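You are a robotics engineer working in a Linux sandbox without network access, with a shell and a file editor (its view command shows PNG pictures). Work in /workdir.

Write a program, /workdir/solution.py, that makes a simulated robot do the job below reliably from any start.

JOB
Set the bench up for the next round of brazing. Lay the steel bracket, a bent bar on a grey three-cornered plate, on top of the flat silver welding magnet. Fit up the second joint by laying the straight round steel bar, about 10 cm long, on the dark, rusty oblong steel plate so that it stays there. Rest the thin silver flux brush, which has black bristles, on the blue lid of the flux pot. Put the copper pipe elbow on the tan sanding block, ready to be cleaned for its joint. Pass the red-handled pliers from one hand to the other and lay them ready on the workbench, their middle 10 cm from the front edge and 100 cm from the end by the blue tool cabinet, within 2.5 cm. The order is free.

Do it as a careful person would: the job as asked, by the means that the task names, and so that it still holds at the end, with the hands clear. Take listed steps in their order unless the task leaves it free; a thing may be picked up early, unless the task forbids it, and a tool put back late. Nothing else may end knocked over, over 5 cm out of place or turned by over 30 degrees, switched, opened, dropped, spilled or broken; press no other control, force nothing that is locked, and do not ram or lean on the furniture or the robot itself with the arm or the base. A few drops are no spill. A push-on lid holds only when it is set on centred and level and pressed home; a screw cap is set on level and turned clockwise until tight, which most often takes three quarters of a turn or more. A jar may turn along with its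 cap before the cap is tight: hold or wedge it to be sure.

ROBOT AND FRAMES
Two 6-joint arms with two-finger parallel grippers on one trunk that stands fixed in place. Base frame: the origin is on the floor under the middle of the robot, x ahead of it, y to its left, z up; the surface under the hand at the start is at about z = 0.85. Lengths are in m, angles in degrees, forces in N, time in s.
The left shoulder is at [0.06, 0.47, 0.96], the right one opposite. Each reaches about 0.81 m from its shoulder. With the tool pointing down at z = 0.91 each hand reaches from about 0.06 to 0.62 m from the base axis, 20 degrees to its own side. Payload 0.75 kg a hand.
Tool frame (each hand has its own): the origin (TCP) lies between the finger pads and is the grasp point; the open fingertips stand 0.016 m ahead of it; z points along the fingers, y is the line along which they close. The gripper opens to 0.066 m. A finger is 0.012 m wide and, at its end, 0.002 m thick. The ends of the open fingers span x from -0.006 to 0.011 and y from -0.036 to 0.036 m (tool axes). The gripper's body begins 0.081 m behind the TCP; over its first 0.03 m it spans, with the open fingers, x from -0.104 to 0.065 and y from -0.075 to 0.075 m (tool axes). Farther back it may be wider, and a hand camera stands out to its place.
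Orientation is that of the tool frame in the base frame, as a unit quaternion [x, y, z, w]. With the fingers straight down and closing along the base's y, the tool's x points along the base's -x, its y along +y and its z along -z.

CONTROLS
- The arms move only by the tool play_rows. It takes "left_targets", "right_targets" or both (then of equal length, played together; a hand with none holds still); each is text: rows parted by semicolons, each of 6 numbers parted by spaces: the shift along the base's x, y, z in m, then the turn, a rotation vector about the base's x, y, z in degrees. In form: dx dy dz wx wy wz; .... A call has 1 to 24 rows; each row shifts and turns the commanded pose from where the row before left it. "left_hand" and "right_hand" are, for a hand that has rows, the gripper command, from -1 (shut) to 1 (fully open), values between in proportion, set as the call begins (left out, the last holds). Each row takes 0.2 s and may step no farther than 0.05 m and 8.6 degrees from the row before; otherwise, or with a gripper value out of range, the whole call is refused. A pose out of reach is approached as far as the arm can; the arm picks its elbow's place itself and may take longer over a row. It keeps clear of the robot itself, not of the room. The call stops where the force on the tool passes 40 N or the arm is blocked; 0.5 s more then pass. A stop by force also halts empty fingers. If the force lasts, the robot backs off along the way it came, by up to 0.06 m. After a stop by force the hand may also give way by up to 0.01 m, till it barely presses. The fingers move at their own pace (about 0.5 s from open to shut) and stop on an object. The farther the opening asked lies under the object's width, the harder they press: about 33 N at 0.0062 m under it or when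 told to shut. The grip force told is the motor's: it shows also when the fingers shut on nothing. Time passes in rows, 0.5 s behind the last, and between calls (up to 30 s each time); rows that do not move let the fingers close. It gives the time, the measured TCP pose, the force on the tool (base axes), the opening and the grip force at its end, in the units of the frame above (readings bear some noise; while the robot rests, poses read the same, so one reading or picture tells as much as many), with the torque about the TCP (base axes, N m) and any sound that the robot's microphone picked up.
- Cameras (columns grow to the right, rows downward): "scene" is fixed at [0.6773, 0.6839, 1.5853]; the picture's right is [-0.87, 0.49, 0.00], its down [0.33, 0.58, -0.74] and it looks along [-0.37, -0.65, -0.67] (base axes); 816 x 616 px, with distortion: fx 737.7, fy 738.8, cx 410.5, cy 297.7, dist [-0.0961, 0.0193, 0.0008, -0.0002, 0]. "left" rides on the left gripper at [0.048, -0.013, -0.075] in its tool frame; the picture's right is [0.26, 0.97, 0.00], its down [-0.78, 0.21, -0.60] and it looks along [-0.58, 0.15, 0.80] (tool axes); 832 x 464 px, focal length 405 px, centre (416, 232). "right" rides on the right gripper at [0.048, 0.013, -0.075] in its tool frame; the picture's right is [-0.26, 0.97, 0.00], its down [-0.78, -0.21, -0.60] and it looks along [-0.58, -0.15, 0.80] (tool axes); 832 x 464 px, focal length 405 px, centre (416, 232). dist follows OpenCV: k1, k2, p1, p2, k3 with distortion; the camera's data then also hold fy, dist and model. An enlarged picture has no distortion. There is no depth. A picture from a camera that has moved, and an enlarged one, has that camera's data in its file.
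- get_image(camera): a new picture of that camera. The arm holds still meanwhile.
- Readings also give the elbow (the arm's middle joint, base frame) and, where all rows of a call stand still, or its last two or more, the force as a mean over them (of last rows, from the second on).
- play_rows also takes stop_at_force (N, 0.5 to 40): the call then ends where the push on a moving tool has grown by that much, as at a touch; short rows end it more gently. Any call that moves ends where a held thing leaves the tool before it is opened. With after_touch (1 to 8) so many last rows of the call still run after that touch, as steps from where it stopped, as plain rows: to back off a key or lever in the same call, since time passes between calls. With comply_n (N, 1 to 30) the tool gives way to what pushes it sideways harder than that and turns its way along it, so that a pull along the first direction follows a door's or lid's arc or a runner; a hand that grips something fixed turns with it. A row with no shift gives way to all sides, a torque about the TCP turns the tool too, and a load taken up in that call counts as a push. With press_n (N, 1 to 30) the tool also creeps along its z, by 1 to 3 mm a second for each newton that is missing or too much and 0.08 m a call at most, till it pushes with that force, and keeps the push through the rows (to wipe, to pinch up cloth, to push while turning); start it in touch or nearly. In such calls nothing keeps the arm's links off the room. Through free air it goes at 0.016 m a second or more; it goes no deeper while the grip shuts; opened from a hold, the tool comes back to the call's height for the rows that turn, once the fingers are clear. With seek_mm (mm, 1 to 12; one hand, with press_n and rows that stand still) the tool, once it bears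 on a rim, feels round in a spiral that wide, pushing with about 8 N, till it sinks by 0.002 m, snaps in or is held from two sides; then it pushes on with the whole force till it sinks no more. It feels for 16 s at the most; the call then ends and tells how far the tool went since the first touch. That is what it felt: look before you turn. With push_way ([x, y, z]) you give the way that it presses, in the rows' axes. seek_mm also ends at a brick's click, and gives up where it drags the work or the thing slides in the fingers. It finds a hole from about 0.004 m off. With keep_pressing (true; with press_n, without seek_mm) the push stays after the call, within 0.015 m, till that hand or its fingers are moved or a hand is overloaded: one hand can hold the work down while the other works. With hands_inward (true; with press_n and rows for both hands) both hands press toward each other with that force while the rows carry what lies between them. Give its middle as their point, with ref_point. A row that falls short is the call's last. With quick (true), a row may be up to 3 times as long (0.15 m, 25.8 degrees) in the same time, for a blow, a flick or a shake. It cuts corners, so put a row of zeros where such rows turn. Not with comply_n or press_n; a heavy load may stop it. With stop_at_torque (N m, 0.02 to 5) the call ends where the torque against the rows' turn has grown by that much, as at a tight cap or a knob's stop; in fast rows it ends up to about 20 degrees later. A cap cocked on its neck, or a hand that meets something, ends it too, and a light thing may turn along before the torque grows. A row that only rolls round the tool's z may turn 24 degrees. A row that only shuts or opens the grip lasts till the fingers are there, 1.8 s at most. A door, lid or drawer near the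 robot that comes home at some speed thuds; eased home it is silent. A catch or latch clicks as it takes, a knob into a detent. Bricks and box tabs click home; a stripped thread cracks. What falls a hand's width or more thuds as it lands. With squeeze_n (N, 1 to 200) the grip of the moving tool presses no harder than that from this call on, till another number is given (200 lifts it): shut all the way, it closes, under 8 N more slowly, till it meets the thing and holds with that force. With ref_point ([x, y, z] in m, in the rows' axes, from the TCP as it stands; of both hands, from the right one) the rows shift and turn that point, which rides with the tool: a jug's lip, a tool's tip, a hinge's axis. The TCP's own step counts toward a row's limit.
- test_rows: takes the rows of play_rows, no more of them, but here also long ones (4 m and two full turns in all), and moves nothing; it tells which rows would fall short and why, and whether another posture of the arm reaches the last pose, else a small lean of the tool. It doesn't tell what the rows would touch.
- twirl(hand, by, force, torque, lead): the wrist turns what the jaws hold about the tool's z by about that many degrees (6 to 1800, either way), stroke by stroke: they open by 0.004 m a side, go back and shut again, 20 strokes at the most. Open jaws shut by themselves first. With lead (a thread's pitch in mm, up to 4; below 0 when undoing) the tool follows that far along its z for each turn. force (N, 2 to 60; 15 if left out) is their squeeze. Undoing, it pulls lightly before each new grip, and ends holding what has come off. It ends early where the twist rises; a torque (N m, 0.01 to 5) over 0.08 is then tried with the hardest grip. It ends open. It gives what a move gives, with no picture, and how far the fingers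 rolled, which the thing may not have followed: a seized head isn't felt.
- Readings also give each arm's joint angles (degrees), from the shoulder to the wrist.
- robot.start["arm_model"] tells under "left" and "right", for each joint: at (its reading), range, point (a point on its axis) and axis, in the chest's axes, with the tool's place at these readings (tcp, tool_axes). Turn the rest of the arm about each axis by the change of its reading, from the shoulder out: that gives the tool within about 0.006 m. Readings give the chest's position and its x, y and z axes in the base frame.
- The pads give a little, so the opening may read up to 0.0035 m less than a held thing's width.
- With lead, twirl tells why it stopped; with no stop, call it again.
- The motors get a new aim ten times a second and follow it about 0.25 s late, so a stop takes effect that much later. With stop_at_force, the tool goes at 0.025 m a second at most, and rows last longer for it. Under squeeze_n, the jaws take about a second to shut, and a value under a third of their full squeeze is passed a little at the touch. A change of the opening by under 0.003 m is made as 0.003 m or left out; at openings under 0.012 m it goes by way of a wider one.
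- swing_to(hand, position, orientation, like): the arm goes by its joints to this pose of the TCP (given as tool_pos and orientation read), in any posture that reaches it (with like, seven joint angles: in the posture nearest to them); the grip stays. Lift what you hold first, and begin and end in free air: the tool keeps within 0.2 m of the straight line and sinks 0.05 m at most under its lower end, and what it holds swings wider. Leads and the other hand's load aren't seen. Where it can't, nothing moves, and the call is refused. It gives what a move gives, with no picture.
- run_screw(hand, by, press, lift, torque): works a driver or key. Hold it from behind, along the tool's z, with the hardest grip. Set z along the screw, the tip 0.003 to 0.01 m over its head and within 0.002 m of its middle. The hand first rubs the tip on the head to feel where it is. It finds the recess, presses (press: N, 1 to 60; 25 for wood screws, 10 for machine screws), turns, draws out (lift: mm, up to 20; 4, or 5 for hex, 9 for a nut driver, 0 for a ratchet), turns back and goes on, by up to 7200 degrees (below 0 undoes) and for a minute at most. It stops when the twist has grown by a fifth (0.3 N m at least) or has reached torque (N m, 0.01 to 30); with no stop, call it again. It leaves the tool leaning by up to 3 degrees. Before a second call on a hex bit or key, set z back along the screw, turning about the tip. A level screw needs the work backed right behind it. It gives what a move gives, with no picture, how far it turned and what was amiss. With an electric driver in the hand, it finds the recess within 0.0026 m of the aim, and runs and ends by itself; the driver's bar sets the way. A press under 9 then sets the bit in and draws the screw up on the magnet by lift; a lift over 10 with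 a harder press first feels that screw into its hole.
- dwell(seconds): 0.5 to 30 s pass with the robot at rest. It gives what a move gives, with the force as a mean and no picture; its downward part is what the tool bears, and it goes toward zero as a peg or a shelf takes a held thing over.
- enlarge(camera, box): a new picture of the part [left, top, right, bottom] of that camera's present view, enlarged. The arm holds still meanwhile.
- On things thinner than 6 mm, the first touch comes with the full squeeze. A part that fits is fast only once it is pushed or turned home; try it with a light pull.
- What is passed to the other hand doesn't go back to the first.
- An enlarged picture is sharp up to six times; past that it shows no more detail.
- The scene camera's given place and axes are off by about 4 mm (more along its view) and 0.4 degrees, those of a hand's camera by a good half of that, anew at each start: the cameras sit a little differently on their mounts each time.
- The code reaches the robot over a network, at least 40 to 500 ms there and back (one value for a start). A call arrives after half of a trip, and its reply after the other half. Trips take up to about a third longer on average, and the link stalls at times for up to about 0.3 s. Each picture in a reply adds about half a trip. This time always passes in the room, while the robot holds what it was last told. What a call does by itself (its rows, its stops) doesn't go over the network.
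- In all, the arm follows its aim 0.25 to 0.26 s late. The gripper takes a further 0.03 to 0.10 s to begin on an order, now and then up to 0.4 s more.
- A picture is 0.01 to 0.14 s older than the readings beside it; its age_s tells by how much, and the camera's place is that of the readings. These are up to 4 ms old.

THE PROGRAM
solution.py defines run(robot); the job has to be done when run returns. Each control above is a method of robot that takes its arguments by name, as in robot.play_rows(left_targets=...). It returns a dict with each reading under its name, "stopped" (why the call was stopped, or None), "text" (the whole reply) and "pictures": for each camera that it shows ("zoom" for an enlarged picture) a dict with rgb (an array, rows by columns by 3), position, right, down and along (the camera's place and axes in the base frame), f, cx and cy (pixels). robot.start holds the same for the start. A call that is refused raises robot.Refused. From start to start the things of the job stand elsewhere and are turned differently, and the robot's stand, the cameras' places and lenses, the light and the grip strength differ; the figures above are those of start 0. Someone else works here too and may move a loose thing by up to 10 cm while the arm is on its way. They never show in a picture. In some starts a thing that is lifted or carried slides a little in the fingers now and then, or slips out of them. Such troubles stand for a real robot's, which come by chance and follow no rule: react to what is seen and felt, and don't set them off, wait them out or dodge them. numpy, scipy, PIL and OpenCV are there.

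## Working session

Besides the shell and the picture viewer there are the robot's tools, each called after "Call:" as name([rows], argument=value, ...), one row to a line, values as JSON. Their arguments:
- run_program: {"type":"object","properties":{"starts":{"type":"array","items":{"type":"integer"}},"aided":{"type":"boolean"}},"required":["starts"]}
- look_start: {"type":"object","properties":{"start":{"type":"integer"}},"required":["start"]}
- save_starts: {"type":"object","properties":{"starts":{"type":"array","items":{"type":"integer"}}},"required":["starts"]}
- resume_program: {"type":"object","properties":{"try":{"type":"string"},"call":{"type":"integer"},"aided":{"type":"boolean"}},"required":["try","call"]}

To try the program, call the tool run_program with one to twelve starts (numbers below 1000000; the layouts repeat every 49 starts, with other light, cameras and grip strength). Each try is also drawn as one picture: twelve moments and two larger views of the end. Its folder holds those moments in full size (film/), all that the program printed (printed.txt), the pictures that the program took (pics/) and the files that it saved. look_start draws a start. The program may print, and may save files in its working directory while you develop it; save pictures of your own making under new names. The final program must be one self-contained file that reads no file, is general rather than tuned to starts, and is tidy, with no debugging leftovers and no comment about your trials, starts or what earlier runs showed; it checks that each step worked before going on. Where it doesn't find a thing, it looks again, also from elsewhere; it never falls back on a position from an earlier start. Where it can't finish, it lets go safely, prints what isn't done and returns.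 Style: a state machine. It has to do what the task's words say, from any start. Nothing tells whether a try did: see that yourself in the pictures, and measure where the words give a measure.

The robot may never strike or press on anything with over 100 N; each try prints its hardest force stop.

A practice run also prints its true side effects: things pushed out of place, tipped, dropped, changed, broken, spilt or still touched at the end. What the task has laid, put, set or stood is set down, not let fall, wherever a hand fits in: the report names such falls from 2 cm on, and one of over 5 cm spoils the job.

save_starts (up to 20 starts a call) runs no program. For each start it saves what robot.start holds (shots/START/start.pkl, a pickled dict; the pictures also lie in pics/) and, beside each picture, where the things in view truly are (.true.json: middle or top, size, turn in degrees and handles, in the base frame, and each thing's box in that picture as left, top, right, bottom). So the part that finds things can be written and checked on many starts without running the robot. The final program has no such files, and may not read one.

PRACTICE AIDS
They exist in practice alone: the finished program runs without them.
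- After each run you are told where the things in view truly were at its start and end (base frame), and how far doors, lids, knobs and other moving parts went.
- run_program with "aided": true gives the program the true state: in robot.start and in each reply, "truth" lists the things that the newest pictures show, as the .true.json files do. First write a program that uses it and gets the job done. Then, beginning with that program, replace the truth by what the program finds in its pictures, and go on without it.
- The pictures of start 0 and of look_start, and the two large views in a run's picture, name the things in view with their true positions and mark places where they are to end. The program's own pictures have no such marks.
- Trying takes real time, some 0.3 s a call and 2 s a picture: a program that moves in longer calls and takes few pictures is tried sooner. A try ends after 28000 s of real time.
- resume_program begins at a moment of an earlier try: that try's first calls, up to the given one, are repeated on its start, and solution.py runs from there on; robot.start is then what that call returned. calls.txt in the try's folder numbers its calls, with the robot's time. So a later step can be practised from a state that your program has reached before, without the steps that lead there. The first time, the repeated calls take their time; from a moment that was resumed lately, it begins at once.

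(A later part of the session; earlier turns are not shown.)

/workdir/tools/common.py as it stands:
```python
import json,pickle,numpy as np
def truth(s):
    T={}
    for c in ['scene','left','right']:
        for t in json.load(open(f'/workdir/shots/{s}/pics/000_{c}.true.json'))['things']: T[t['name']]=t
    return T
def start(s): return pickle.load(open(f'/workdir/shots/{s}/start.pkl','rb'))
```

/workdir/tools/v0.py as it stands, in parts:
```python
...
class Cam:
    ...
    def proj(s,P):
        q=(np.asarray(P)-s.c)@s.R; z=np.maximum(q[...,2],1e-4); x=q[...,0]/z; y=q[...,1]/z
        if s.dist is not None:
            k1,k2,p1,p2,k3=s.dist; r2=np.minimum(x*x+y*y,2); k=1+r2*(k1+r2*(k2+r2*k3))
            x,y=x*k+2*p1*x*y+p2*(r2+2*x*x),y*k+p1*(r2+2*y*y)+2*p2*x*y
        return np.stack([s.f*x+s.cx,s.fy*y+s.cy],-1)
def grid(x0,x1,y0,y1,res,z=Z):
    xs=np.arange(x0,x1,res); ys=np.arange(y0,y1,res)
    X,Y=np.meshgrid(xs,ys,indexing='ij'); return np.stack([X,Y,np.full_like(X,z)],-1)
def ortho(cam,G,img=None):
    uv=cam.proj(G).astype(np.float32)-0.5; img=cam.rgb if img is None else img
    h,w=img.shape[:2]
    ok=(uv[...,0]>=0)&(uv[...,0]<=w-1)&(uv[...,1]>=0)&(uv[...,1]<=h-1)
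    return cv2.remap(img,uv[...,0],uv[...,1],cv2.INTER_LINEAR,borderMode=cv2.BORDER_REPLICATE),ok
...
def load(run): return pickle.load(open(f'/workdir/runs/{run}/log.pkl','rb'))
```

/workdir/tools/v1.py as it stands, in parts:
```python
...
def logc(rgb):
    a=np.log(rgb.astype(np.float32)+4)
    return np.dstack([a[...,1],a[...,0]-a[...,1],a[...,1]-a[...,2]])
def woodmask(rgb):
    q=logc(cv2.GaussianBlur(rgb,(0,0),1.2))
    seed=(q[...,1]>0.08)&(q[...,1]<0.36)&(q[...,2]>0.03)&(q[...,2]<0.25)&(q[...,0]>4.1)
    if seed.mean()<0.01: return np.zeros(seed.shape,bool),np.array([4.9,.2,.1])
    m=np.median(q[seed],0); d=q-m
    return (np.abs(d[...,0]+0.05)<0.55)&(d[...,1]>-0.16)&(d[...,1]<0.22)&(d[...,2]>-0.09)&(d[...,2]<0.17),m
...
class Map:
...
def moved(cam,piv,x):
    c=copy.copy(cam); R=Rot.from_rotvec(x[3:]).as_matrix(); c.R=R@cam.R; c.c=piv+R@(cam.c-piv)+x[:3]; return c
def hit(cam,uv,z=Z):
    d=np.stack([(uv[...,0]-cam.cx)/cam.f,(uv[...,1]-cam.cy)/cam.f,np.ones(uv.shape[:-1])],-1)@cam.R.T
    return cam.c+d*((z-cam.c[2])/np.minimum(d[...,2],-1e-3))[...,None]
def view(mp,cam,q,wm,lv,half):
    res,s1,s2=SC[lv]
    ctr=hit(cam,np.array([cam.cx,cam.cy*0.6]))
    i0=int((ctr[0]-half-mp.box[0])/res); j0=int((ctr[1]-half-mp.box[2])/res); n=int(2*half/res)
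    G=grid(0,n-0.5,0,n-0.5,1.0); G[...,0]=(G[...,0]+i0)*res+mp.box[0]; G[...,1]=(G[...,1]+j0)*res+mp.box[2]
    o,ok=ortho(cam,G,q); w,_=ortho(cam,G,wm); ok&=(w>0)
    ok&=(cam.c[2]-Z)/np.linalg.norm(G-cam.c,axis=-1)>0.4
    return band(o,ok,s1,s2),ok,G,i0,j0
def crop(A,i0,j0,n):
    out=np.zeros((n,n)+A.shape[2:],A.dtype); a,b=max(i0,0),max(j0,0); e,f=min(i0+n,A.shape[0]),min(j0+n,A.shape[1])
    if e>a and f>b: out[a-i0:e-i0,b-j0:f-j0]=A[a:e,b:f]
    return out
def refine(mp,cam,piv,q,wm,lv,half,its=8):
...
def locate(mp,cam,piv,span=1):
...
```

View /workdir/view/a.png

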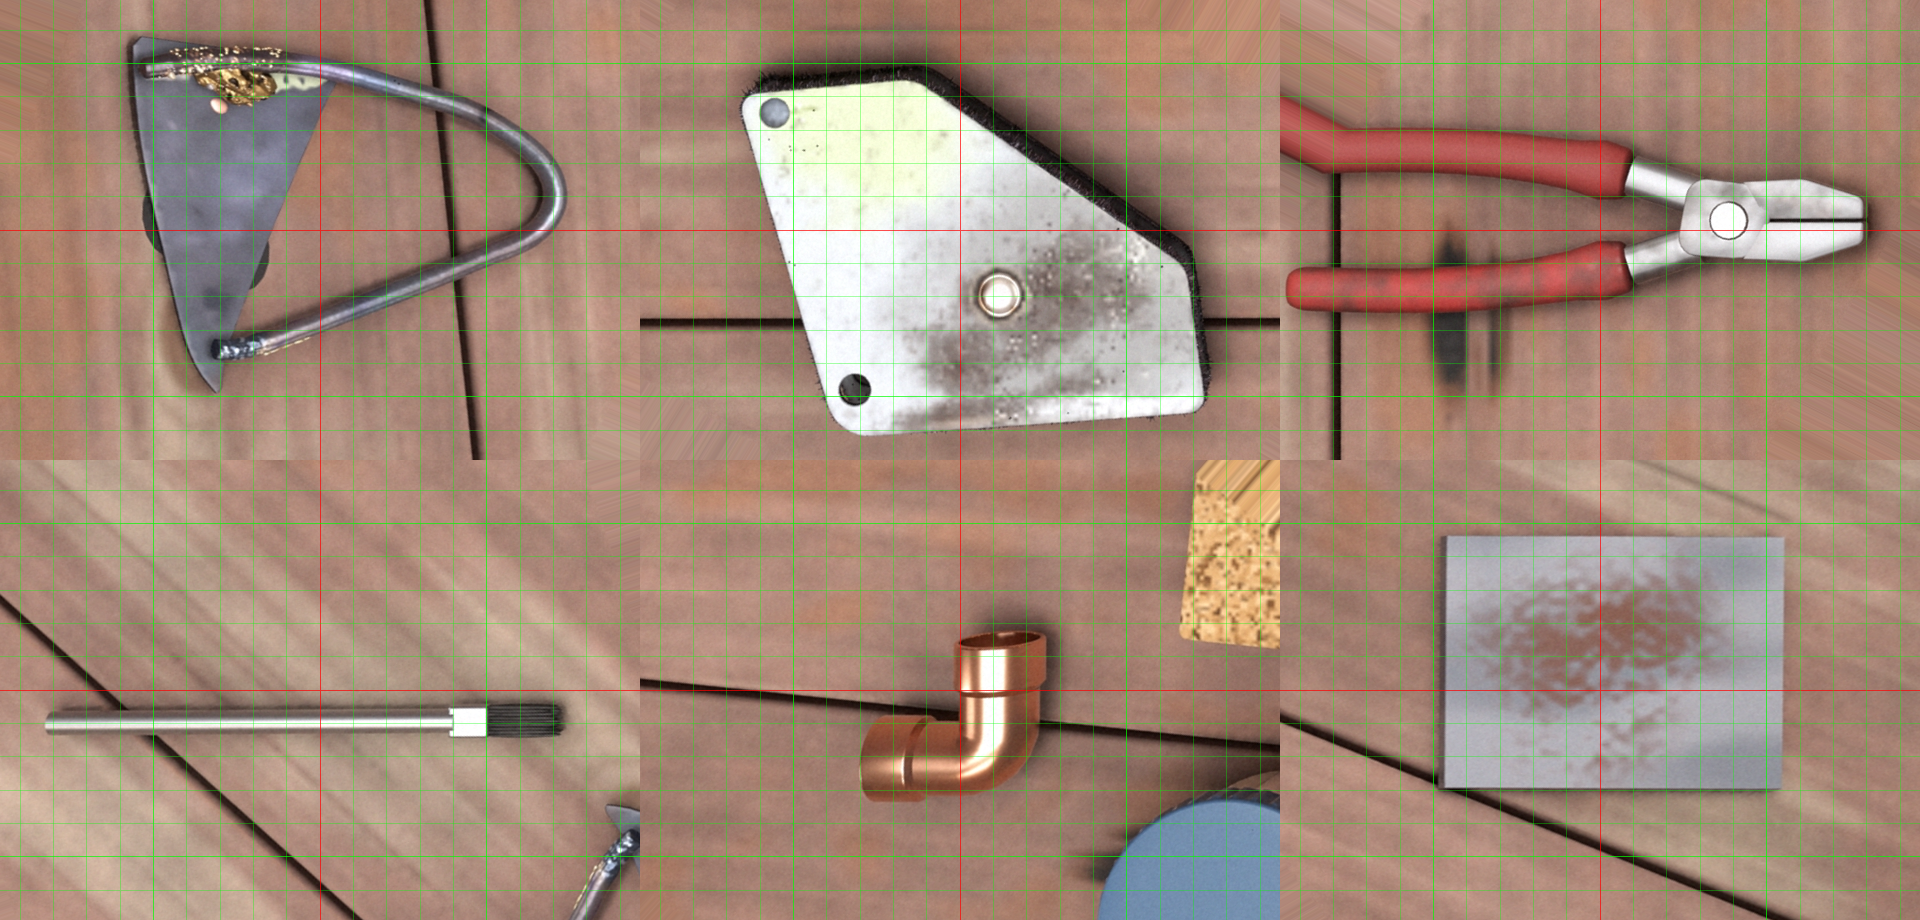

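View /workdir/view/b.png

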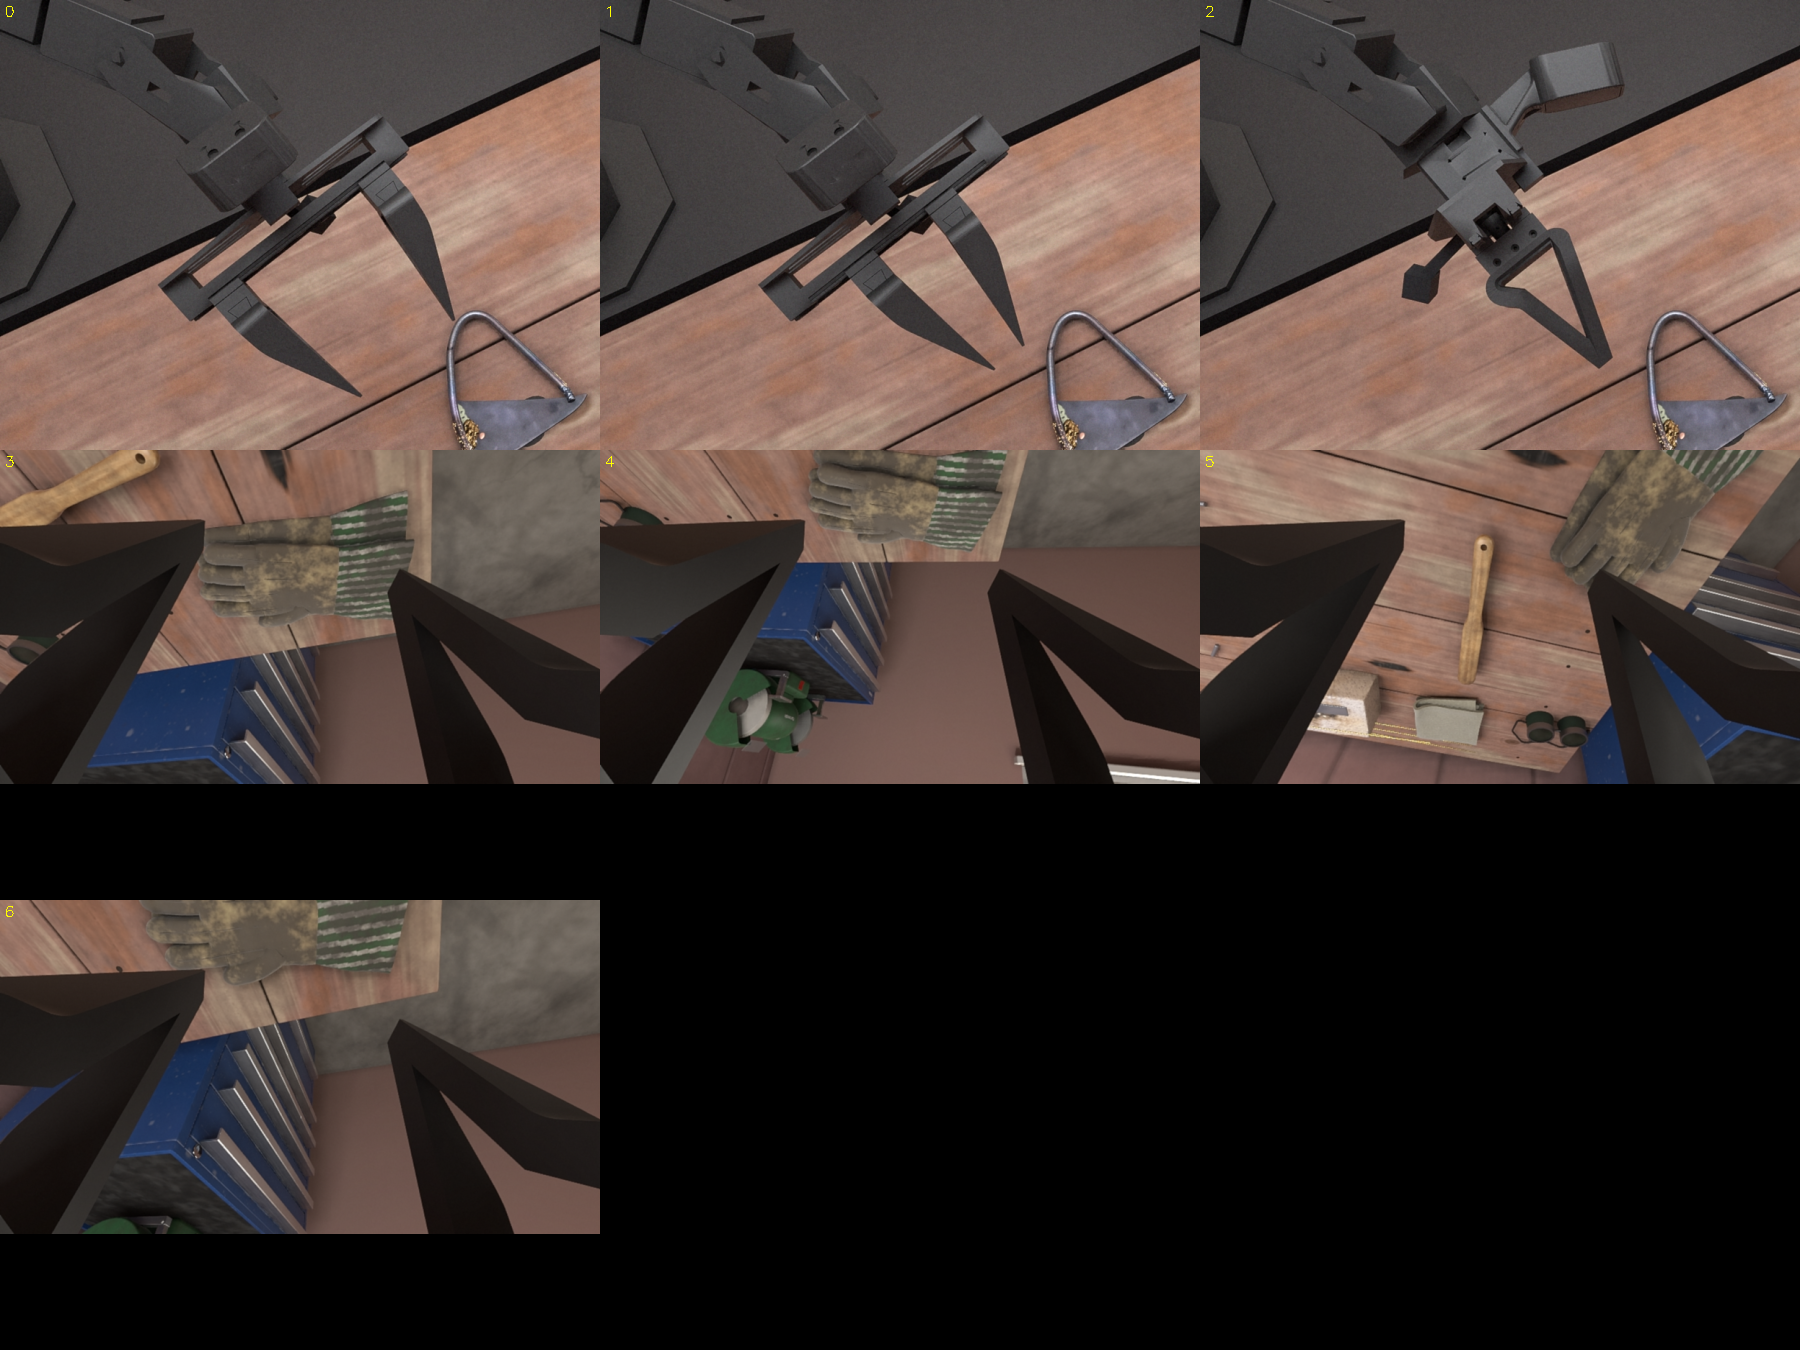

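```bash
cd /workdir
cat > tools/truemap.py <<'E'
from v1 import *
import v1
from common import *
BOX=(-0.45,0.45,-0.95,0.95)
def bcam(s):
    c=Cam(start(s)['pictures']['scene']); w=np.array(truth(s)['workbench top']['top']); c.c=c.c-[w[0],w[1],0]; return c
def reg(mp,cam,coarse=True):
    q=logc(cv2.GaussianBlur(cam.rgb,(0,0),0.6))[...,:2]; wm=cv2.erode(woodmask(cam.rgb)[0].astype(np.uint8),np.ones((3,3),np.uint8))
    piv=hit(cam,np.array([cam.cx,cam.cy*0.6]))
    if coarse:
        F,ok,G,i0,j0=view(mp,cam,q,wm,0,0.5); R=15
        sc=cv2.matchTemplate(crop(mp.F[0],i0-R,j0-R,F.shape[0]+2*R),F,cv2.TM_CCORR); i,j=np.unravel_index(sc.argmax(),sc.shape)
        cam=moved(cam,piv,np.array([(i-R)*.002,(j-R)*.002,0,0,0,0]))
    for lv in (0,0,0): cam,piv,ncc,n,H=refine(mp,cam,piv,q,wm,lv,0.7,its=12)
    return cam,ncc
if __name__=='__main__':
    nom=[bcam(s) for s in range(40)]; mp=Map([nom[27]],BOX); cams=list(nom)
    for it in range(4):
        res=[reg(mp,c,it==0) for c in cams]; cams=[r[0] for r in res]
        A=[];b=[]
        for c,n in zip(cams,nom):
            P=grid(-0.4,0.4,-0.9,0.9,0.05).reshape(-1,3); uv=c.proj(P); k=(uv>0).all(1)&(uv<[816,616]).all(1)&(((P-c.c)@c.R)[:,2]>0.3); P=P[k]
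            d=((P-c.c)@c.R)@n.R.T; Q=n.c+d*((Z-n.c[2])/d[:,2])[:,None]; A.append(P[:,:2]); b.append(Q[:,:2])
        Hm,_=cv2.findHomography(np.vstack(A),np.vstack(b))
        new=[]
        for c in cams:
            P=grid(-0.4,0.4,-0.9,0.9,0.05).reshape(-1,3); D=(P-c.c)@c.R; k=(D[:,2]>0.3)&(np.abs(D[:,:2]/D[:,2:])<0.6).all(1)
            Q=cv2.perspectiveTransform(P[None,k,:2],Hm)[0]; ok,rv,tv=cv2.solvePnP(np.c_[Q,np.zeros(len(Q))],(D[k,:2]/D[k,2:]).copy(),np.eye(3),None)
            c=copy.copy(c); c.R=cv2.Rodrigues(rv)[0].T; c.c=-c.R@tv[:,0]+[0,0,Z]; new.append(c)
        cams=new; good=[c for c,r in zip(cams,res) if r[1]>0.5]
        print(it,np.round([r[1] for r in res],2).tolist(),flush=True); mp=Map(good,BOX)
    pickle.dump((mp,cams),open('truemap.pkl','wb'))
    for s,(c,n) in enumerate(zip(cams,nom)):
        e=[]
        for P in ([-0.3,-0.1,Z],[-0.3,0.45,Z],[-0.3,0.9,Z]):
            d=((np.array(P)-c.c)@c.R)@n.R.T; e.append(((n.c+d*(Z-n.c[2])/d[2]-P)[:2]*1000).round())
        print(s,'dc',(((c.c-n.c)@n.R)*1000).round(),'w',np.degrees(Rot.from_matrix(n.R.T@c.R).as_rotvec()).round(2),*e)
E
cd tools; time python3 truemap.py
```

```text
0 [0.7599999904632568, 0.7099999785423279, 0.7300000190734863, 0.7900000214576721, 0.7799999713897705, 0.7699999809265137, 0.7699999809265137, 0.7400000095367432, 0.75, 0.7900000214576721, 0.8100000023841858, 0.7900000214576721, 0.7400000095367432, 0.8100000023841858, 0.8100000023841858, 0.75, 0.6600000262260437, 0.8399999737739563, 0.7799999713897705, 0.7799999713897705, 0.6800000071525574, 0.7799999713897705, 0.7799999713897705, 0.7599999904632568, 0.7599999904632568, 0.6700000166893005, 0.7599999904632568, 0.9900000095367432, 0.75, 0.6399999856948853, 0.7900000214576721, 0.7900000214576721, 0.7200000286102295, 0.699999988079071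, 0.7300000190734863, 0.7799999713897705, 0.7200000286102295, 0.7200000286102295, 0.7599999904632568, 0.8100000023841858]
1 [0.8700000047683716, 0.800000011920929, 0.8399999737739563, 0.8700000047683716, 0.8500000238418579, 0.8700000047683716, 0.8799999952316284, 0.8299999833106995, 0.8399999737739563, 0.8899999856948853, 0.8500000238418579, 0.8799999952316284, 0.8199999928474426, 0.8799999952316284, 0.8700000047683716, 0.8600000143051147, 0.7900000214576721, 0.8899999856948853, 0.8700000047683716, 0.8500000238418579, 0.800000011920929, 0.8700000047683716, 0.8600000143051147, 0.8600000143051147, 0.8899999856948853, 0.800000011920929, 0.8600000143051147, 0.8399999737739563, 0.8600000143051147, 0.7599999904632568, 0.8799999952316284, 0.8899999856948853, 0.8399999737739563, 0.800000011920929, 0.8399999737739563, 0.8899999856948853, 0.8600000143051147, 0.8700000047683716, 0.8500000238418579, 0.8799999952316284]
2 [0.8700000047683716, 0.8100000023841858, 0.8399999737739563, 0.8700000047683716, 0.8399999737739563, 0.8700000047683716, 0.8700000047683716, 0.8299999833106995, 0.8399999737739563, 0.8899999856948853, 0.8500000238418579, 0.8799999952316284, 0.8299999833106995, 0.8700000047683716, 0.8600000143051147, 0.8600000143051147, 0.800000011920929, 0.8799999952316284, 0.8500000238418579, 0.8500000238418579, 0.800000011920929, 0.8700000047683716, 0.8700000047683716, 0.8600000143051147, 0.8899999856948853, 0.7900000214576721, 0.8600000143051147, 0.8399999737739563, 0.8600000143051147, 0.75, 0.8899999856948853, 0.8799999952316284, 0.8500000238418579, 0.8100000023841858, 0.8399999737739563, 0.8899999856948853, 0.8600000143051147, 0.8700000047683716, 0.8500000238418579, 0.8799999952316284]
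3 [0.8700000047683716, 0.8100000023841858, 0.8399999737739563, 0.8700000047683716, 0.8500000238418579, 0.8700000047683716, 0.8799999952316284, 0.8299999833106995, 0.8500000238418579, 0.8899999856948853, 0.8500000238418579, 0.8799999952316284, 0.8100000023841858, 0.8799999952316284, 0.8700000047683716, 0.8700000047683716, 0.800000011920929, 0.8799999952316284, 0.8500000238418579, 0.8399999737739563, 0.800000011920929, 0.8799999952316284, 0.8700000047683716, 0.8600000143051147, 0.8799999952316284, 0.7900000214576721, 0.8600000143051147, 0.8399999737739563, 0.8500000238418579, 0.75, 0.8799999952316284, 0.8799999952316284, 0.8399999737739563, 0.8100000023841858, 0.8299999833106995, 0.8899999856948853, 0.8500000238418579, 0.8700000047683716, 0.8500000238418579, 0.8799999952316284]
0 dc [-2.  4.  1.] w [ 0.38  0.06 -0.06] [2. 5.] [0. 3.] [-1.  4.]
1 dc [1. 1. 5.] w [-0.13  0.01  0.44] [-2.  1.] [-8. 10.] [-13.  22.]
2 dc [ 0. -4. -1.] w [-0.25  0.05 -0.06] [-0. -3.] [ 1. -1.] [ 2. -2.]
3 dc [3. 3. 3.] w [0.31 0.09 0.04] [ 5. -3.] [ 4. -3.] [ 3. -2.]
4 dc [ 2.  3. 12.] w [0.25 0.43 0.22] [ 6. -8.] [ 2. -2.] [-1.  2.]
5 dc [-3.  2.  2.] w [-0.    0.26  0.11] [ 0. -4.] [-2. -1.] [-3. -0.]
6 dc [-1. -2.  5.] w [-0.1   0.33 -0.52] [ 7. -2.] [8. 1.] [10.  2.]
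7 dc [-0. -1. -2.] w [ 0.36 -0.25 -0.38] [ 8. -0.] [14. -5.] [ 18. -12.]
8 dc [-0.  3.  2.] w [ 0.23 -0.11  0.17] [3. 0.] [3. 0.] [2. 0.]
9 dc [-4.  4.  6.] w [-0.1   0.23 -0.16] [-5. -5.] [-4.  0.] [-3.  1.]
10 dc [ 1.  1. -1.] w [-0.09  0.13  0.29] [-4. -2.] [-7. -1.] [-10.   1.]
11 dc [-1.  3.  1.] w [0.13 0.09 0.04] [-1.  0.] [-1.  1.] [-2.  0.]
12 dc [-5.  0.  3.] w [ 0.23 -0.05 -0.54] [-1. 10.] [3. 8.] [6. 7.]
13 dc [-5. -2.  5.] w [-0.2   0.1  -0.25] [-5. -2.] [-3.  2.] [-1.  2.]
14 dc [ 0.  0. -1.] w [-0.13 -0.08  0.05] [-3.  2.] [-3.  3.] [-4.  6.]
15 dc [-2.  1.  4.] w [ 0.09  0.05 -0.05] [ 1. -0.] [1. 1.] [2. 1.]
16 dc [-3. -4. -7.] w [-0.29  0.1  -0.04] [1. 2.] [1. 2.] [0. 4.]
17 dc [-2.  0. -5.] w [ 0.19  0.38 -0.08] [ 3. -5.] [  4. -10.] [  5. -17.]
18 dc [-0. -3.  5.] w [0.1  0.19 0.15] [ 7. -1.] [ 5. -0.] [3. 0.]
19 dc [-5.  3. -1.] w [ 0.42  0.31 -0.02] [ 6. -0.] [ 6. -3.] [ 6. -7.]
20 dc [ 2. -3. -3.] w [-0.13  0.64 -0.13] [-10.  -8.] [-13. -13.] [-15. -19.]
21 dc [-6. -3. -5.] w [-0.31 -0.01 -0.14] [-7.  0.] [-4. -0.] [-2. -4.]
22 dc [-4. -2. 10.] w [-0.02 -0.02 -0.22] [-4.  3.] [-2.  8.] [-1. 10.]
23 dc [-2.  2. -2.] w [ 0.36 -0.4   0.02] [-3. 13.] [-3.  7.] [-4.  8.]
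24 dc [-2.  3.  2.] w [-0.07  0.44 -0.44] [  2. -10.] [ 4. -5.] [ 6. -5.]
25 dc [-1. -2.  1.] w [ 0.43 -0.   -0.14] [ 8. -9.] [ 11. -19.] [ 13. -32.]
26 dc [-1.  1.  4.] w [-0.03 -0.05 -0.24] [-4. -2.] [-1.  2.] [1. 4.]
27 dc [ 4. -1.  9.] w [-0.34  0.18 -0.03] [-11.  -5.] [-12.   2.] [-12.   8.]
28 dc [-3.  3. 10.] w [0.33 0.38 0.03] [-1. -5.] [-1. -4.] [-1. -8.]
29 dc [-2. -3.  5.] w [-0.04 -0.22 -0.06] [6. 2.] [7. 4.] [8. 8.]
30 dc [-2.  5. -2.] w [-0.15  0.28 -0.12] [-8. -7.] [-7. -5.] [-5. -7.]
31 dc [-11.   5.  -6.] w [ 0.35  0.19 -0.1 ] [-3.  7.] [-5.  3.] [-5.  0.]
32 dc [1. 3. 3.] w [-0.01 -0.41  0.01] [5. 7.] [ 7. 10.] [ 8. 15.]
33 dc [-3.  1. 10.] w [-0.03  0.49 -0.22] [-4. -6.] [-4. -2.] [-3. -4.]
34 dc [-3.  3.  6.] w [0.05 0.02 0.35] [1. 2.] [-2.  6.] [-5. 11.]
35 dc [-6. -6. -7.] w [ 0.16  0.41 -0.04] [ 6. 11.] [4. 5.] [ 3. -1.]
36 dc [-4.  1.  1.] w [-0.11  0.23  0.05] [-2.  2.] [-4.  4.] [-5.  5.]
37 dc [-9.  3.  5.] w [ 0.36  0.64 -0.18] [6. 2.] [3. 4.] [2. 5.]
38 dc [-5.  1. -1.] w [ 0.34  0.1  -0.1 ] [1. 9.] [-0.  5.] [-1.  4.]
39 dc [  1.  -4. -15.] w [-0.05  0.16  0.2 ] [7. 5.] [ 4. -4.] [  3. -13.]
real	4m29.227s
user	4m23.222s
sys	0m12.452s
```

```bash
cd /workdir
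cat > tools/armerr.py <<'E'
from truemap import *
import sys
mp0,cams=pickle.load(open('truemap.pkl','rb'))
def truecam(s,p):
    c=Cam(p); w=np.array(truth(s)['workbench top']['top']); c.c=cams[s].c+[w[0],w[1],0]; c.R=cams[s].R; return c
if __name__=='__main__':
  out=[]
  for run in sys.argv[1:]:
    s=int(run.split('start')[1]); L=load(run); mp=Map([truecam(s,r['pictures']['zoom']) for n,k,r in L if n=='enlarge:tile']); print(run)
    for n,k,r in L:
        if 'left_tool_pos' in r: last=r
        if n.startswith('get_image') and k['camera']!='scene':
            h=k['camera']; cam=Cam(r['pictures'][h]); piv=np.array(last[h+'_tool_pos'])
            c,p,ncc,cnt,sc,H=locate(mp,cam,piv)
            w=Rot.from_matrix(c.R@cam.R.T).as_rotvec(); out.append((s,h,piv,last[h+'_orientation'],last[h+'_joint angles'],p-piv,w,ncc))
            if piv[2]>0.96 or ncc<.7: print(h[0],piv.round(2),'dp',((p-piv)*1000).round(1),'w',np.degrees(w).round(1),'ncc %.2f'%ncc)
  pickle.dump(out,open('armerr.pkl','wb'))
E
cd tools; python3 armerr.py 006_start0 006_start1 006_start6 006_start16
```

```text
006_start0
l [0.27 0.27 0.99] dp [-0.3  2.   1.6] w [ 0.4  2.  -1.3] ncc 0.90
l [0.33 0.13 0.98] dp [0.5 3.4 1.9] w [ 0.7  1.9 -1.4] ncc 0.87
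l [0.47 0.17 1.  ] dp [1.3 2.4 2.1] w [ 0.1  2.1 -1.7] ncc 0.87
l [0.58 0.07 1.  ] dp [ 1.7  4.1 -0.9] w [ 1.2  1.3 -1.3] ncc 0.88
l [0.39 0.32 0.97] dp [-1.   0.7  1.5] w [-0.2  1.6 -1.3] ncc 0.91
l [0.43 0.09 1.02] dp [1.4 3.4 1.5] w [ 0.7  2.2 -1.8] ncc 0.84
r [ 0.37 -0.08  0.98] dp [ 1.9  9.3 -0.7] w [-2.1 -4.5 -0.4] ncc 0.87
r [ 0.56 -0.26  0.99] dp [ 0.1  8.9 -0.5] w [-3.6 -2.7 -0.5] ncc 0.90
r [ 0.49 -0.08  0.99] dp [-2.9 10.1 -0.7] w [-2.3 -3.5 -0.7] ncc 0.84
006_start1
l [0.29 0.32 0.99] dp [1.3 0.8 4.1] w [ 2.3 -1.9 -4.4] ncc 0.88
l [0.25 0.06 0.98] dp [-0.3 -2.7  4.9] w [ 0.8 -2.4 -3.9] ncc 0.88
l [0.53 0.26 1.  ] dp [-3.1 -0.4  2.2] w [ 2.9 -1.4 -3.3] ncc 0.69
l [0.53 0.26 0.92] dp [-1.1  1.4 -1.7] w [ 0.5 -0.2 -4.1] ncc 0.56
l [0.46 0.08 1.  ] dp [-2.3 -1.7  3.4] w [ 2.3 -2.4 -3.1] ncc 0.81
l [0.42 0.32 0.97] dp [-1.1  1.7  3.2] w [ 2.7 -1.1 -4.3] ncc 0.83
l [0.38 0.08 1.02] dp [-1.1 -3.   3.7] w [ 1.6 -2.5 -3.1] ncc 0.83
r [ 0.25 -0.13  0.99] dp [ 2.6 -9.1 -1.5] w [-2.8  0.9  0.3] ncc 0.87
r [ 0.4  -0.36  0.98] dp [-1.2 -3.5 -0.2] w [-1.2  2.6  0.5] ncc 0.82
r [ 0.44 -0.09  0.99] dp [ 0.7 -7.3 -2.3] w [-2.5  1.4  0. ] ncc 0.84
006_start6
l [0.37 0.26 0.98] dp [-3.8 -5.3 -0.9] w [-0.6 -0.6  0. ] ncc 0.88
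l [0.46 0.18 0.98] dp [-0.1 -2.9 -1.9] w [-0.6 -1.1  0.1] ncc 0.85
l [0.66 0.33 1.  ] dp [ 0.8  1.8 -0.6] w [-1.  -1.1 -0.5] ncc 0.64
l [0.66 0.33 0.92] dp [ 1.5 -1.8  0.9] w [-0.2 -0.6  0.1] ncc 0.63
l [0.69 0.15 1.  ] dp [-1.5 -1.9  2. ] w [-0.5 -1.1 -0.1] ncc 0.78
l [0.43 0.37 0.97] dp [ 0.8 -1.2 -1.6] w [-0.1 -1.2  0.1] ncc 0.91
l [0.56 0.15 1.02] dp [-1.5 -4.6  0.6] w [-0.5 -0.9  0.2] ncc 0.81
r [ 0.34 -0.05  0.98] dp [ 3.4 -5.8 -4.4] w [-2.   0.4  3.2] ncc 0.90
r [ 0.7  -0.15  0.99] dp [ 72.2 -48.6  -5. ] w [14.1  1.2  9.1] ncc 0.10
r [ 0.7  -0.15  0.89] dp [ -3.5 -29.9 -17.1] w [ 5.7  2.3 28. ] ncc 0.44
006_start16
l [0.27 0.13 0.98] dp [-2.1  1.7 -0.1] w [ 1.8 -3.   1.1] ncc 0.76
l [ 0.29 -0.03  0.98] dp [-0.1 -0.1 -0.6] w [ 1.3 -2.4  1.7] ncc 0.85
l [0.48 0.14 0.98] dp [0.5 1.4 0.3] w [ 2.  -1.7  1.7] ncc 0.68
l [0.48 0.15 0.91] dp [0.5 0.9 2. ] w [ 2.4 -0.7  1.2] ncc 0.66
l [ 0.51 -0.03  1.  ] dp [-3.  -1.6  0.2] w [ 0.7 -1.7  1.8] ncc 0.78
l [ 0.38 -0.1   1.02] dp [-2.3 -1.3 -1. ] w [ 0.8 -1.8  2.1] ncc 0.78
r [ 0.3  -0.31  0.99] dp [ 3.1 -3.  -0.9] w [-4.7 -1.7  0.8] ncc 0.85
r [ 0.44 -0.42  0.99] dp [ 0.6 -1.1  0.6] w [-5.   0.2  0.6] ncc 0.91
r [ 0.44 -0.26  1.  ] dp [ 0.4 -1.4 -0.7] w [-5.1 -1.2  0.2] ncc 0.88
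```

```bash
cd /workdir/tools; cat > em.py <<'E'
from common import *
from scipy.spatial.transform import Rotation as Rot
D=pickle.load(open('armerr.pkl','rb'))
def axes(m,q,chest):
    R=np.eye(3); t=np.zeros(3); A=[];P=[]
    for a,p,q0,qq in zip(m['axis'],m['point'],m['at'],q):
        a=np.array(a);p=np.array(p)
        if not a.any(): continue
        A.append(R@a); P.append(R@p+t+chest); r=Rot.from_rotvec(a*np.radians(qq-q0)).as_matrix(); t=R@(p-r@p)+t; R=R@r
    return np.array(A),np.array(P),R@np.array(m['tcp'])+t+chest
def feats(m,q,p,quat):
    A,P,tcp=axes(m,q,np.array([0,0,.96])); R=Rot.from_quat(quat).as_matrix()
    J=np.c_[np.cross(A,p-P),A].T; J2=np.c_[A*0,A].T
    I=np.eye(3); O=np.zeros((3,3))
    return dict(j=J,jr=J2,tt=np.r_[R,O],tr=np.r_[O,R],bt=np.r_[I,O],br=np.r_[np.cross(I,p-[.4,0,.85]).T,I])
G={}
for s,h,p,quat,q,dp,w,ncc in D:
    if ncc>0.75: G.setdefault((s,h),[]).append((feats(start(s)['arm_model'][h],q,p,quat),np.r_[dp,w],np.array(q)))
d=np.pi/180
for name,pri in (('j',dict(j=2*d,tt=.01,tr=.3*d,bt=.005,br=.3*d)),('j small',dict(j=np.array([.5,.5,.5,2,2,2])*d,tt=.005,tr=1*d,bt=.005,br=.3*d)),('jr',dict(jr=2*d,j=.3*d,tt=.003,tr=.5*d,bt=.003,br=.3*d)),('jr2',dict(jr=np.array([.5,1,1,2,2,2])*d,j=np.array([.3,.3,.3,.6,.6,.6])*d,tt=.003,tr=1*d,bt=.003,br=.3*d))):
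    E=[]
    for k,v in G.items():
        X=[np.hstack([f[n]*pri[n] for n in pri]) for f,y,q in v]; N=np.r_[[.001]*3,[.4*d]*3]
        for i in range(len(v)):
            o=[j for j in range(len(v)) if np.abs(v[j][2]-v[i][2])[[0,6]].max()>3]
            if len(o)<3: continue
            A=np.vstack([X[j]/N[:,None] for j in o]); b=np.hstack([v[j][1]/N for j in o]); th=np.linalg.solve(A.T@A+np.eye(A.shape[1]),A.T@b)
            E.append(v[i][1]-X[i]@th)
    E=np.array(E); print(name,len(E),(E[:,:3].std(0)*1000).round(1),(E[:,3:].std(0)/d).round(2),(abs(E[:,:3]).max(0)*1000).round(1))
E
python3 em.py
```

```text
j 58 [1.2 1.1 0.8] [0.15 0.19 0.1 ] [3.5 4.3 2.1]
j small 58 [1.2 1.7 0.6] [0.23 0.32 0.11] [4.5 6.3 1.9]
jr 58 [1.4 2.2 0.9] [0.18 0.23 0.11] [3.2 5.4 3.4]
jr2 58 [1.2 2.  0.8] [0.18 0.27 0.11] [3.1 5.5 2.8]
```

```bash
cd /workdir
cd tools; cat > cstat.py <<'E'
from armerr import *
def line(pts,n=12):
    pts=np.array(pts,float); return np.vstack([np.linspace(a,b,n) for a,b in zip(pts[:-1],pts[1:])])
def rect(a,b,c,d): return np.array([(x,y) for x in np.linspace(a,b,12) for y in np.linspace(c,d,12)])
S={'bar':('round steel bar',3,line([(-44,0),(44,0)],80)),'bhandle':('flux brush',3.5,line([(-70,0),(40,0)],80)),'bristle':('flux brush',3.5,line([(58,0),(72,0)])),
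'brbar':('brazed steel bracket',6,line([(0.6,41.6),(21.6,35.6),(39.6,29),(53,20.3),(60,11.9),(62,4.4),(59,-3.2),(51.6,-8.6),(30.6,-16),(0.6,-28),(-23.4,-37.7)])),
'brplate':('brazed steel bracket',3,rect(-52,-30,-10,25)),'magnet':('welding magnet',21,rect(-35,20,-45,15)),'plate_rim':('rusty steel plate',3,line([(-46,-33),(46,-33),(46,33),(-46,33),(-46,-33)],30)),
'plate_mid':('rusty steel plate',3,rect(-25,25,-15,15)),'lid':('flux pot lid',49,rect(-22,22,-22,22)),'block':('sanding block',30,rect(-48,48,-25,25)),
'red':('pliers',8,np.vstack([line([(-80,20.5*s),(-53,21.3*s),(-23,19.2*s),(10,14*s)]) for s in(1,-1)])),'head':('pliers',12,rect(36,70,-8,8)),
'elbow':('copper elbow',12.5,np.vstack([line([(11.5+d,20),(11.5+d,0),(0,-11.5-d),(-20,-11.5-d)]) for d in(-7,-3,0,3,7)])),'brick':('fire brick',64,rect(-105,105,-50,50))}
out={k:[] for k in S}; out['wood']=[]; refs=[]
for run in ['006_start0','006_start1','006_start6','006_start16','007_start27']:
    s=int(run.split('start')[1]); T=truth(s); L=load(run)
    ref=woodmask(L[3][2]['pictures']['scene']['rgb'])[1]; print(run,ref,[woodmask(L[0][2]['pictures'][h]['rgb'])[1] for h in('left','right')])
    for n,k,r in L:
        if n!='enlarge:tile': continue
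        c=truecam(s,r['pictures']['zoom']); m=woodmask(c.rgb)[1]; q=logc(cv2.GaussianBlur(c.rgb,(0,0),1.0))-np.r_[m[0],ref[1:]].astype(np.float32)
        for key,(name,z,P) in S.items():
            if name not in T: continue
            t=T[name]; a=np.radians(t['yaw']); W=np.c_[P@np.array([[np.cos(a),np.sin(a)],[-np.sin(a),np.cos(a)]])/1000+t['centre'][:2],np.full(len(P),Z+z/1000)]
            o,ok=ortho(c,W[None],q); out[key].append(o[ok])
        w=T['workbench top']['top']; o,ok=ortho(c,grid(w[0]-.39,w[0]+.1,-.3,.4,.01),q); out['wood'].append(o[ok])
np.set_printoptions(precision=2,suppress=True,linewidth=200)
for k,v in out.items():
    v=np.vstack(v); v=np.c_[v,v[:,1]+v[:,2]]; print(k.ljust(9),len(v),*np.percentile(v,[5,25,50,75,95],axis=0).T)
E
python3 cstat.py; python3 - <<'E'
from v1 import *
from common import *
np.set_printoptions(precision=2,suppress=True,linewidth=200)
for c in ('scene','left','right'):
    R=np.array([woodmask(start(s)['pictures'][c]['rgb'])[1] for s in range(40)]); print(c,R.min(0),R.mean(0),R.max(0))
E
```

```text
006_start0 [4.905275   0.22727299 0.10379696] [array([4.7706847 , 0.2539153 , 0.12337875], dtype=float32), array([4.9416423 , 0.22868347, 0.08638477], dtype=float32)]
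006_start1 [4.828314   0.2698245  0.13641167] [array([4.828314  , 0.24709654, 0.12783337], dtype=float32), array([4.804021 , 0.2757058, 0.1650796], dtype=float32)]
006_start6 [4.890349   0.24419689 0.1017828 ] [array([5.049856  , 0.22992325, 0.10389948], dtype=float32), array([4.983607  , 0.23419333, 0.09588146], dtype=float32)]
006_start16 [4.8598123  0.24266958 0.10379696] [array([4.94876   , 0.30126143, 0.14310074], dtype=float32), array([4.804021  , 0.24475718, 0.08434105], dtype=float32)]
007_start27 [4.7004805  0.26045513 0.11332846] [array([4.727388 , 0.259511 , 0.1374712], dtype=float32), array([4.828314  , 0.26921988, 0.1307702 ], dtype=float32)]
bar       406 [-0.46 -0.35 -0.25 -0.15 -0.05] [-0.2  -0.19 -0.16 -0.14 -0.13] [-0.16 -0.14 -0.13 -0.12 -0.1 ] [-0.34 -0.32 -0.29 -0.27 -0.24]
bhandle   400 [-0.4  -0.24  0.    0.31  0.39] [-0.25 -0.24 -0.18 -0.13 -0.1 ] [-0.13 -0.12 -0.11 -0.1  -0.08] [-0.37 -0.35 -0.3  -0.23 -0.18]
bristle   60 [-0.93 -0.82 -0.76 -0.71 -0.68] [-0.22 -0.2  -0.19 -0.18 -0.18] [-0.09 -0.08 -0.07 -0.07 -0.07] [-0.29 -0.27 -0.26 -0.26 -0.25]
brbar     600 [-0.63 -0.4  -0.19  0.05  0.32] [-0.26 -0.22 -0.19 -0.15 -0.08] [-0.25 -0.17 -0.16 -0.14 -0.12] [-0.49 -0.4  -0.34 -0.3  -0.2 ]
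brplate   720 [-0.35 -0.27 -0.2  -0.12 -0.03] [-0.25 -0.24 -0.23 -0.23 -0.22] [-0.27 -0.25 -0.24 -0.23 -0.21] [-0.51 -0.49 -0.47 -0.46 -0.45]
magnet    722 [-0.13  0.11  0.35  0.44  0.56] [-0.27 -0.25 -0.23 -0.19 -0.14] [-0.13 -0.12 -0.11 -0.09 -0.05] [-0.4  -0.37 -0.34 -0.28 -0.19]
plate_rim 603 [-0.04  0.18  0.34  0.47  0.54] [-0.27 -0.25 -0.24 -0.23 -0.21] [-0.17 -0.15 -0.14 -0.13 -0.1 ] [-0.43 -0.4  -0.38 -0.37 -0.33]
plate_mid 720 [-0.27 -0.17 -0.06  0.11  0.37] [-0.24 -0.18 -0.11 -0.03  0.04] [-0.15 -0.13 -0.11 -0.06 -0.01] [-0.38 -0.32 -0.22 -0.09  0.03]
lid       720 [-0.1  -0.03 -0.01  0.01  0.07] [-0.54 -0.48 -0.47 -0.46 -0.45] [-0.36 -0.33 -0.32 -0.31 -0.3 ] [-0.89 -0.81 -0.79 -0.78 -0.75]
block     733 [0.1  0.22 0.29 0.34 0.4 ] [-0.18 -0.09 -0.03 -0.    0.03] [0.14 0.19 0.22 0.25 0.29] [-0.03  0.1   0.19  0.25  0.32]
red       361 [-1.75 -1.33 -0.5  -0.37 -0.21] [-0.13  0.03  0.23  0.39  0.53] [-0.09 -0.04 -0.01  0.01  0.03] [-0.23  0.03  0.23  0.39  0.5 ]
head      744 [-0.76 -0.23 -0.01  0.32  0.55] [-0.25 -0.23 -0.18 -0.02  0.02] [-0.12 -0.11 -0.09 -0.02  0.01] [-0.37 -0.34 -0.27 -0.04  0.02]
elbow     938 [-0.91 -0.53 -0.26  0.37  0.57] [-0.24 -0.14  0.15  0.27  0.35] [-0.1  -0.01  0.15  0.21  0.28] [-0.34 -0.15  0.3   0.47  0.63]
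brick     300 [-0.45  0.08  0.41  0.5   0.65] [-0.26 -0.23 -0.19 -0.15 -0.1 ] [-0.15 -0.1  -0.06 -0.01  0.06] [-0.38 -0.34 -0.25 -0.14 -0.06]
wood      17203 [-0.63 -0.05  0.02  0.11  0.44] [-0.23 -0.07 -0.02  0.    0.06] [-0.12 -0.01 -0.    0.01  0.08] [-0.36 -0.07 -0.02  0.02  0.15]
scene [4.55 0.22 0.08] [4.84 0.25 0.11] [5.05 0.29 0.14]
left [4.58 0.17 0.09] [4.87 0.25 0.12] [5.17 0.3  0.17]
right [4.58 0.21 0.07] [4.86 0.25 0.11] [5.05 0.32 0.17]
```

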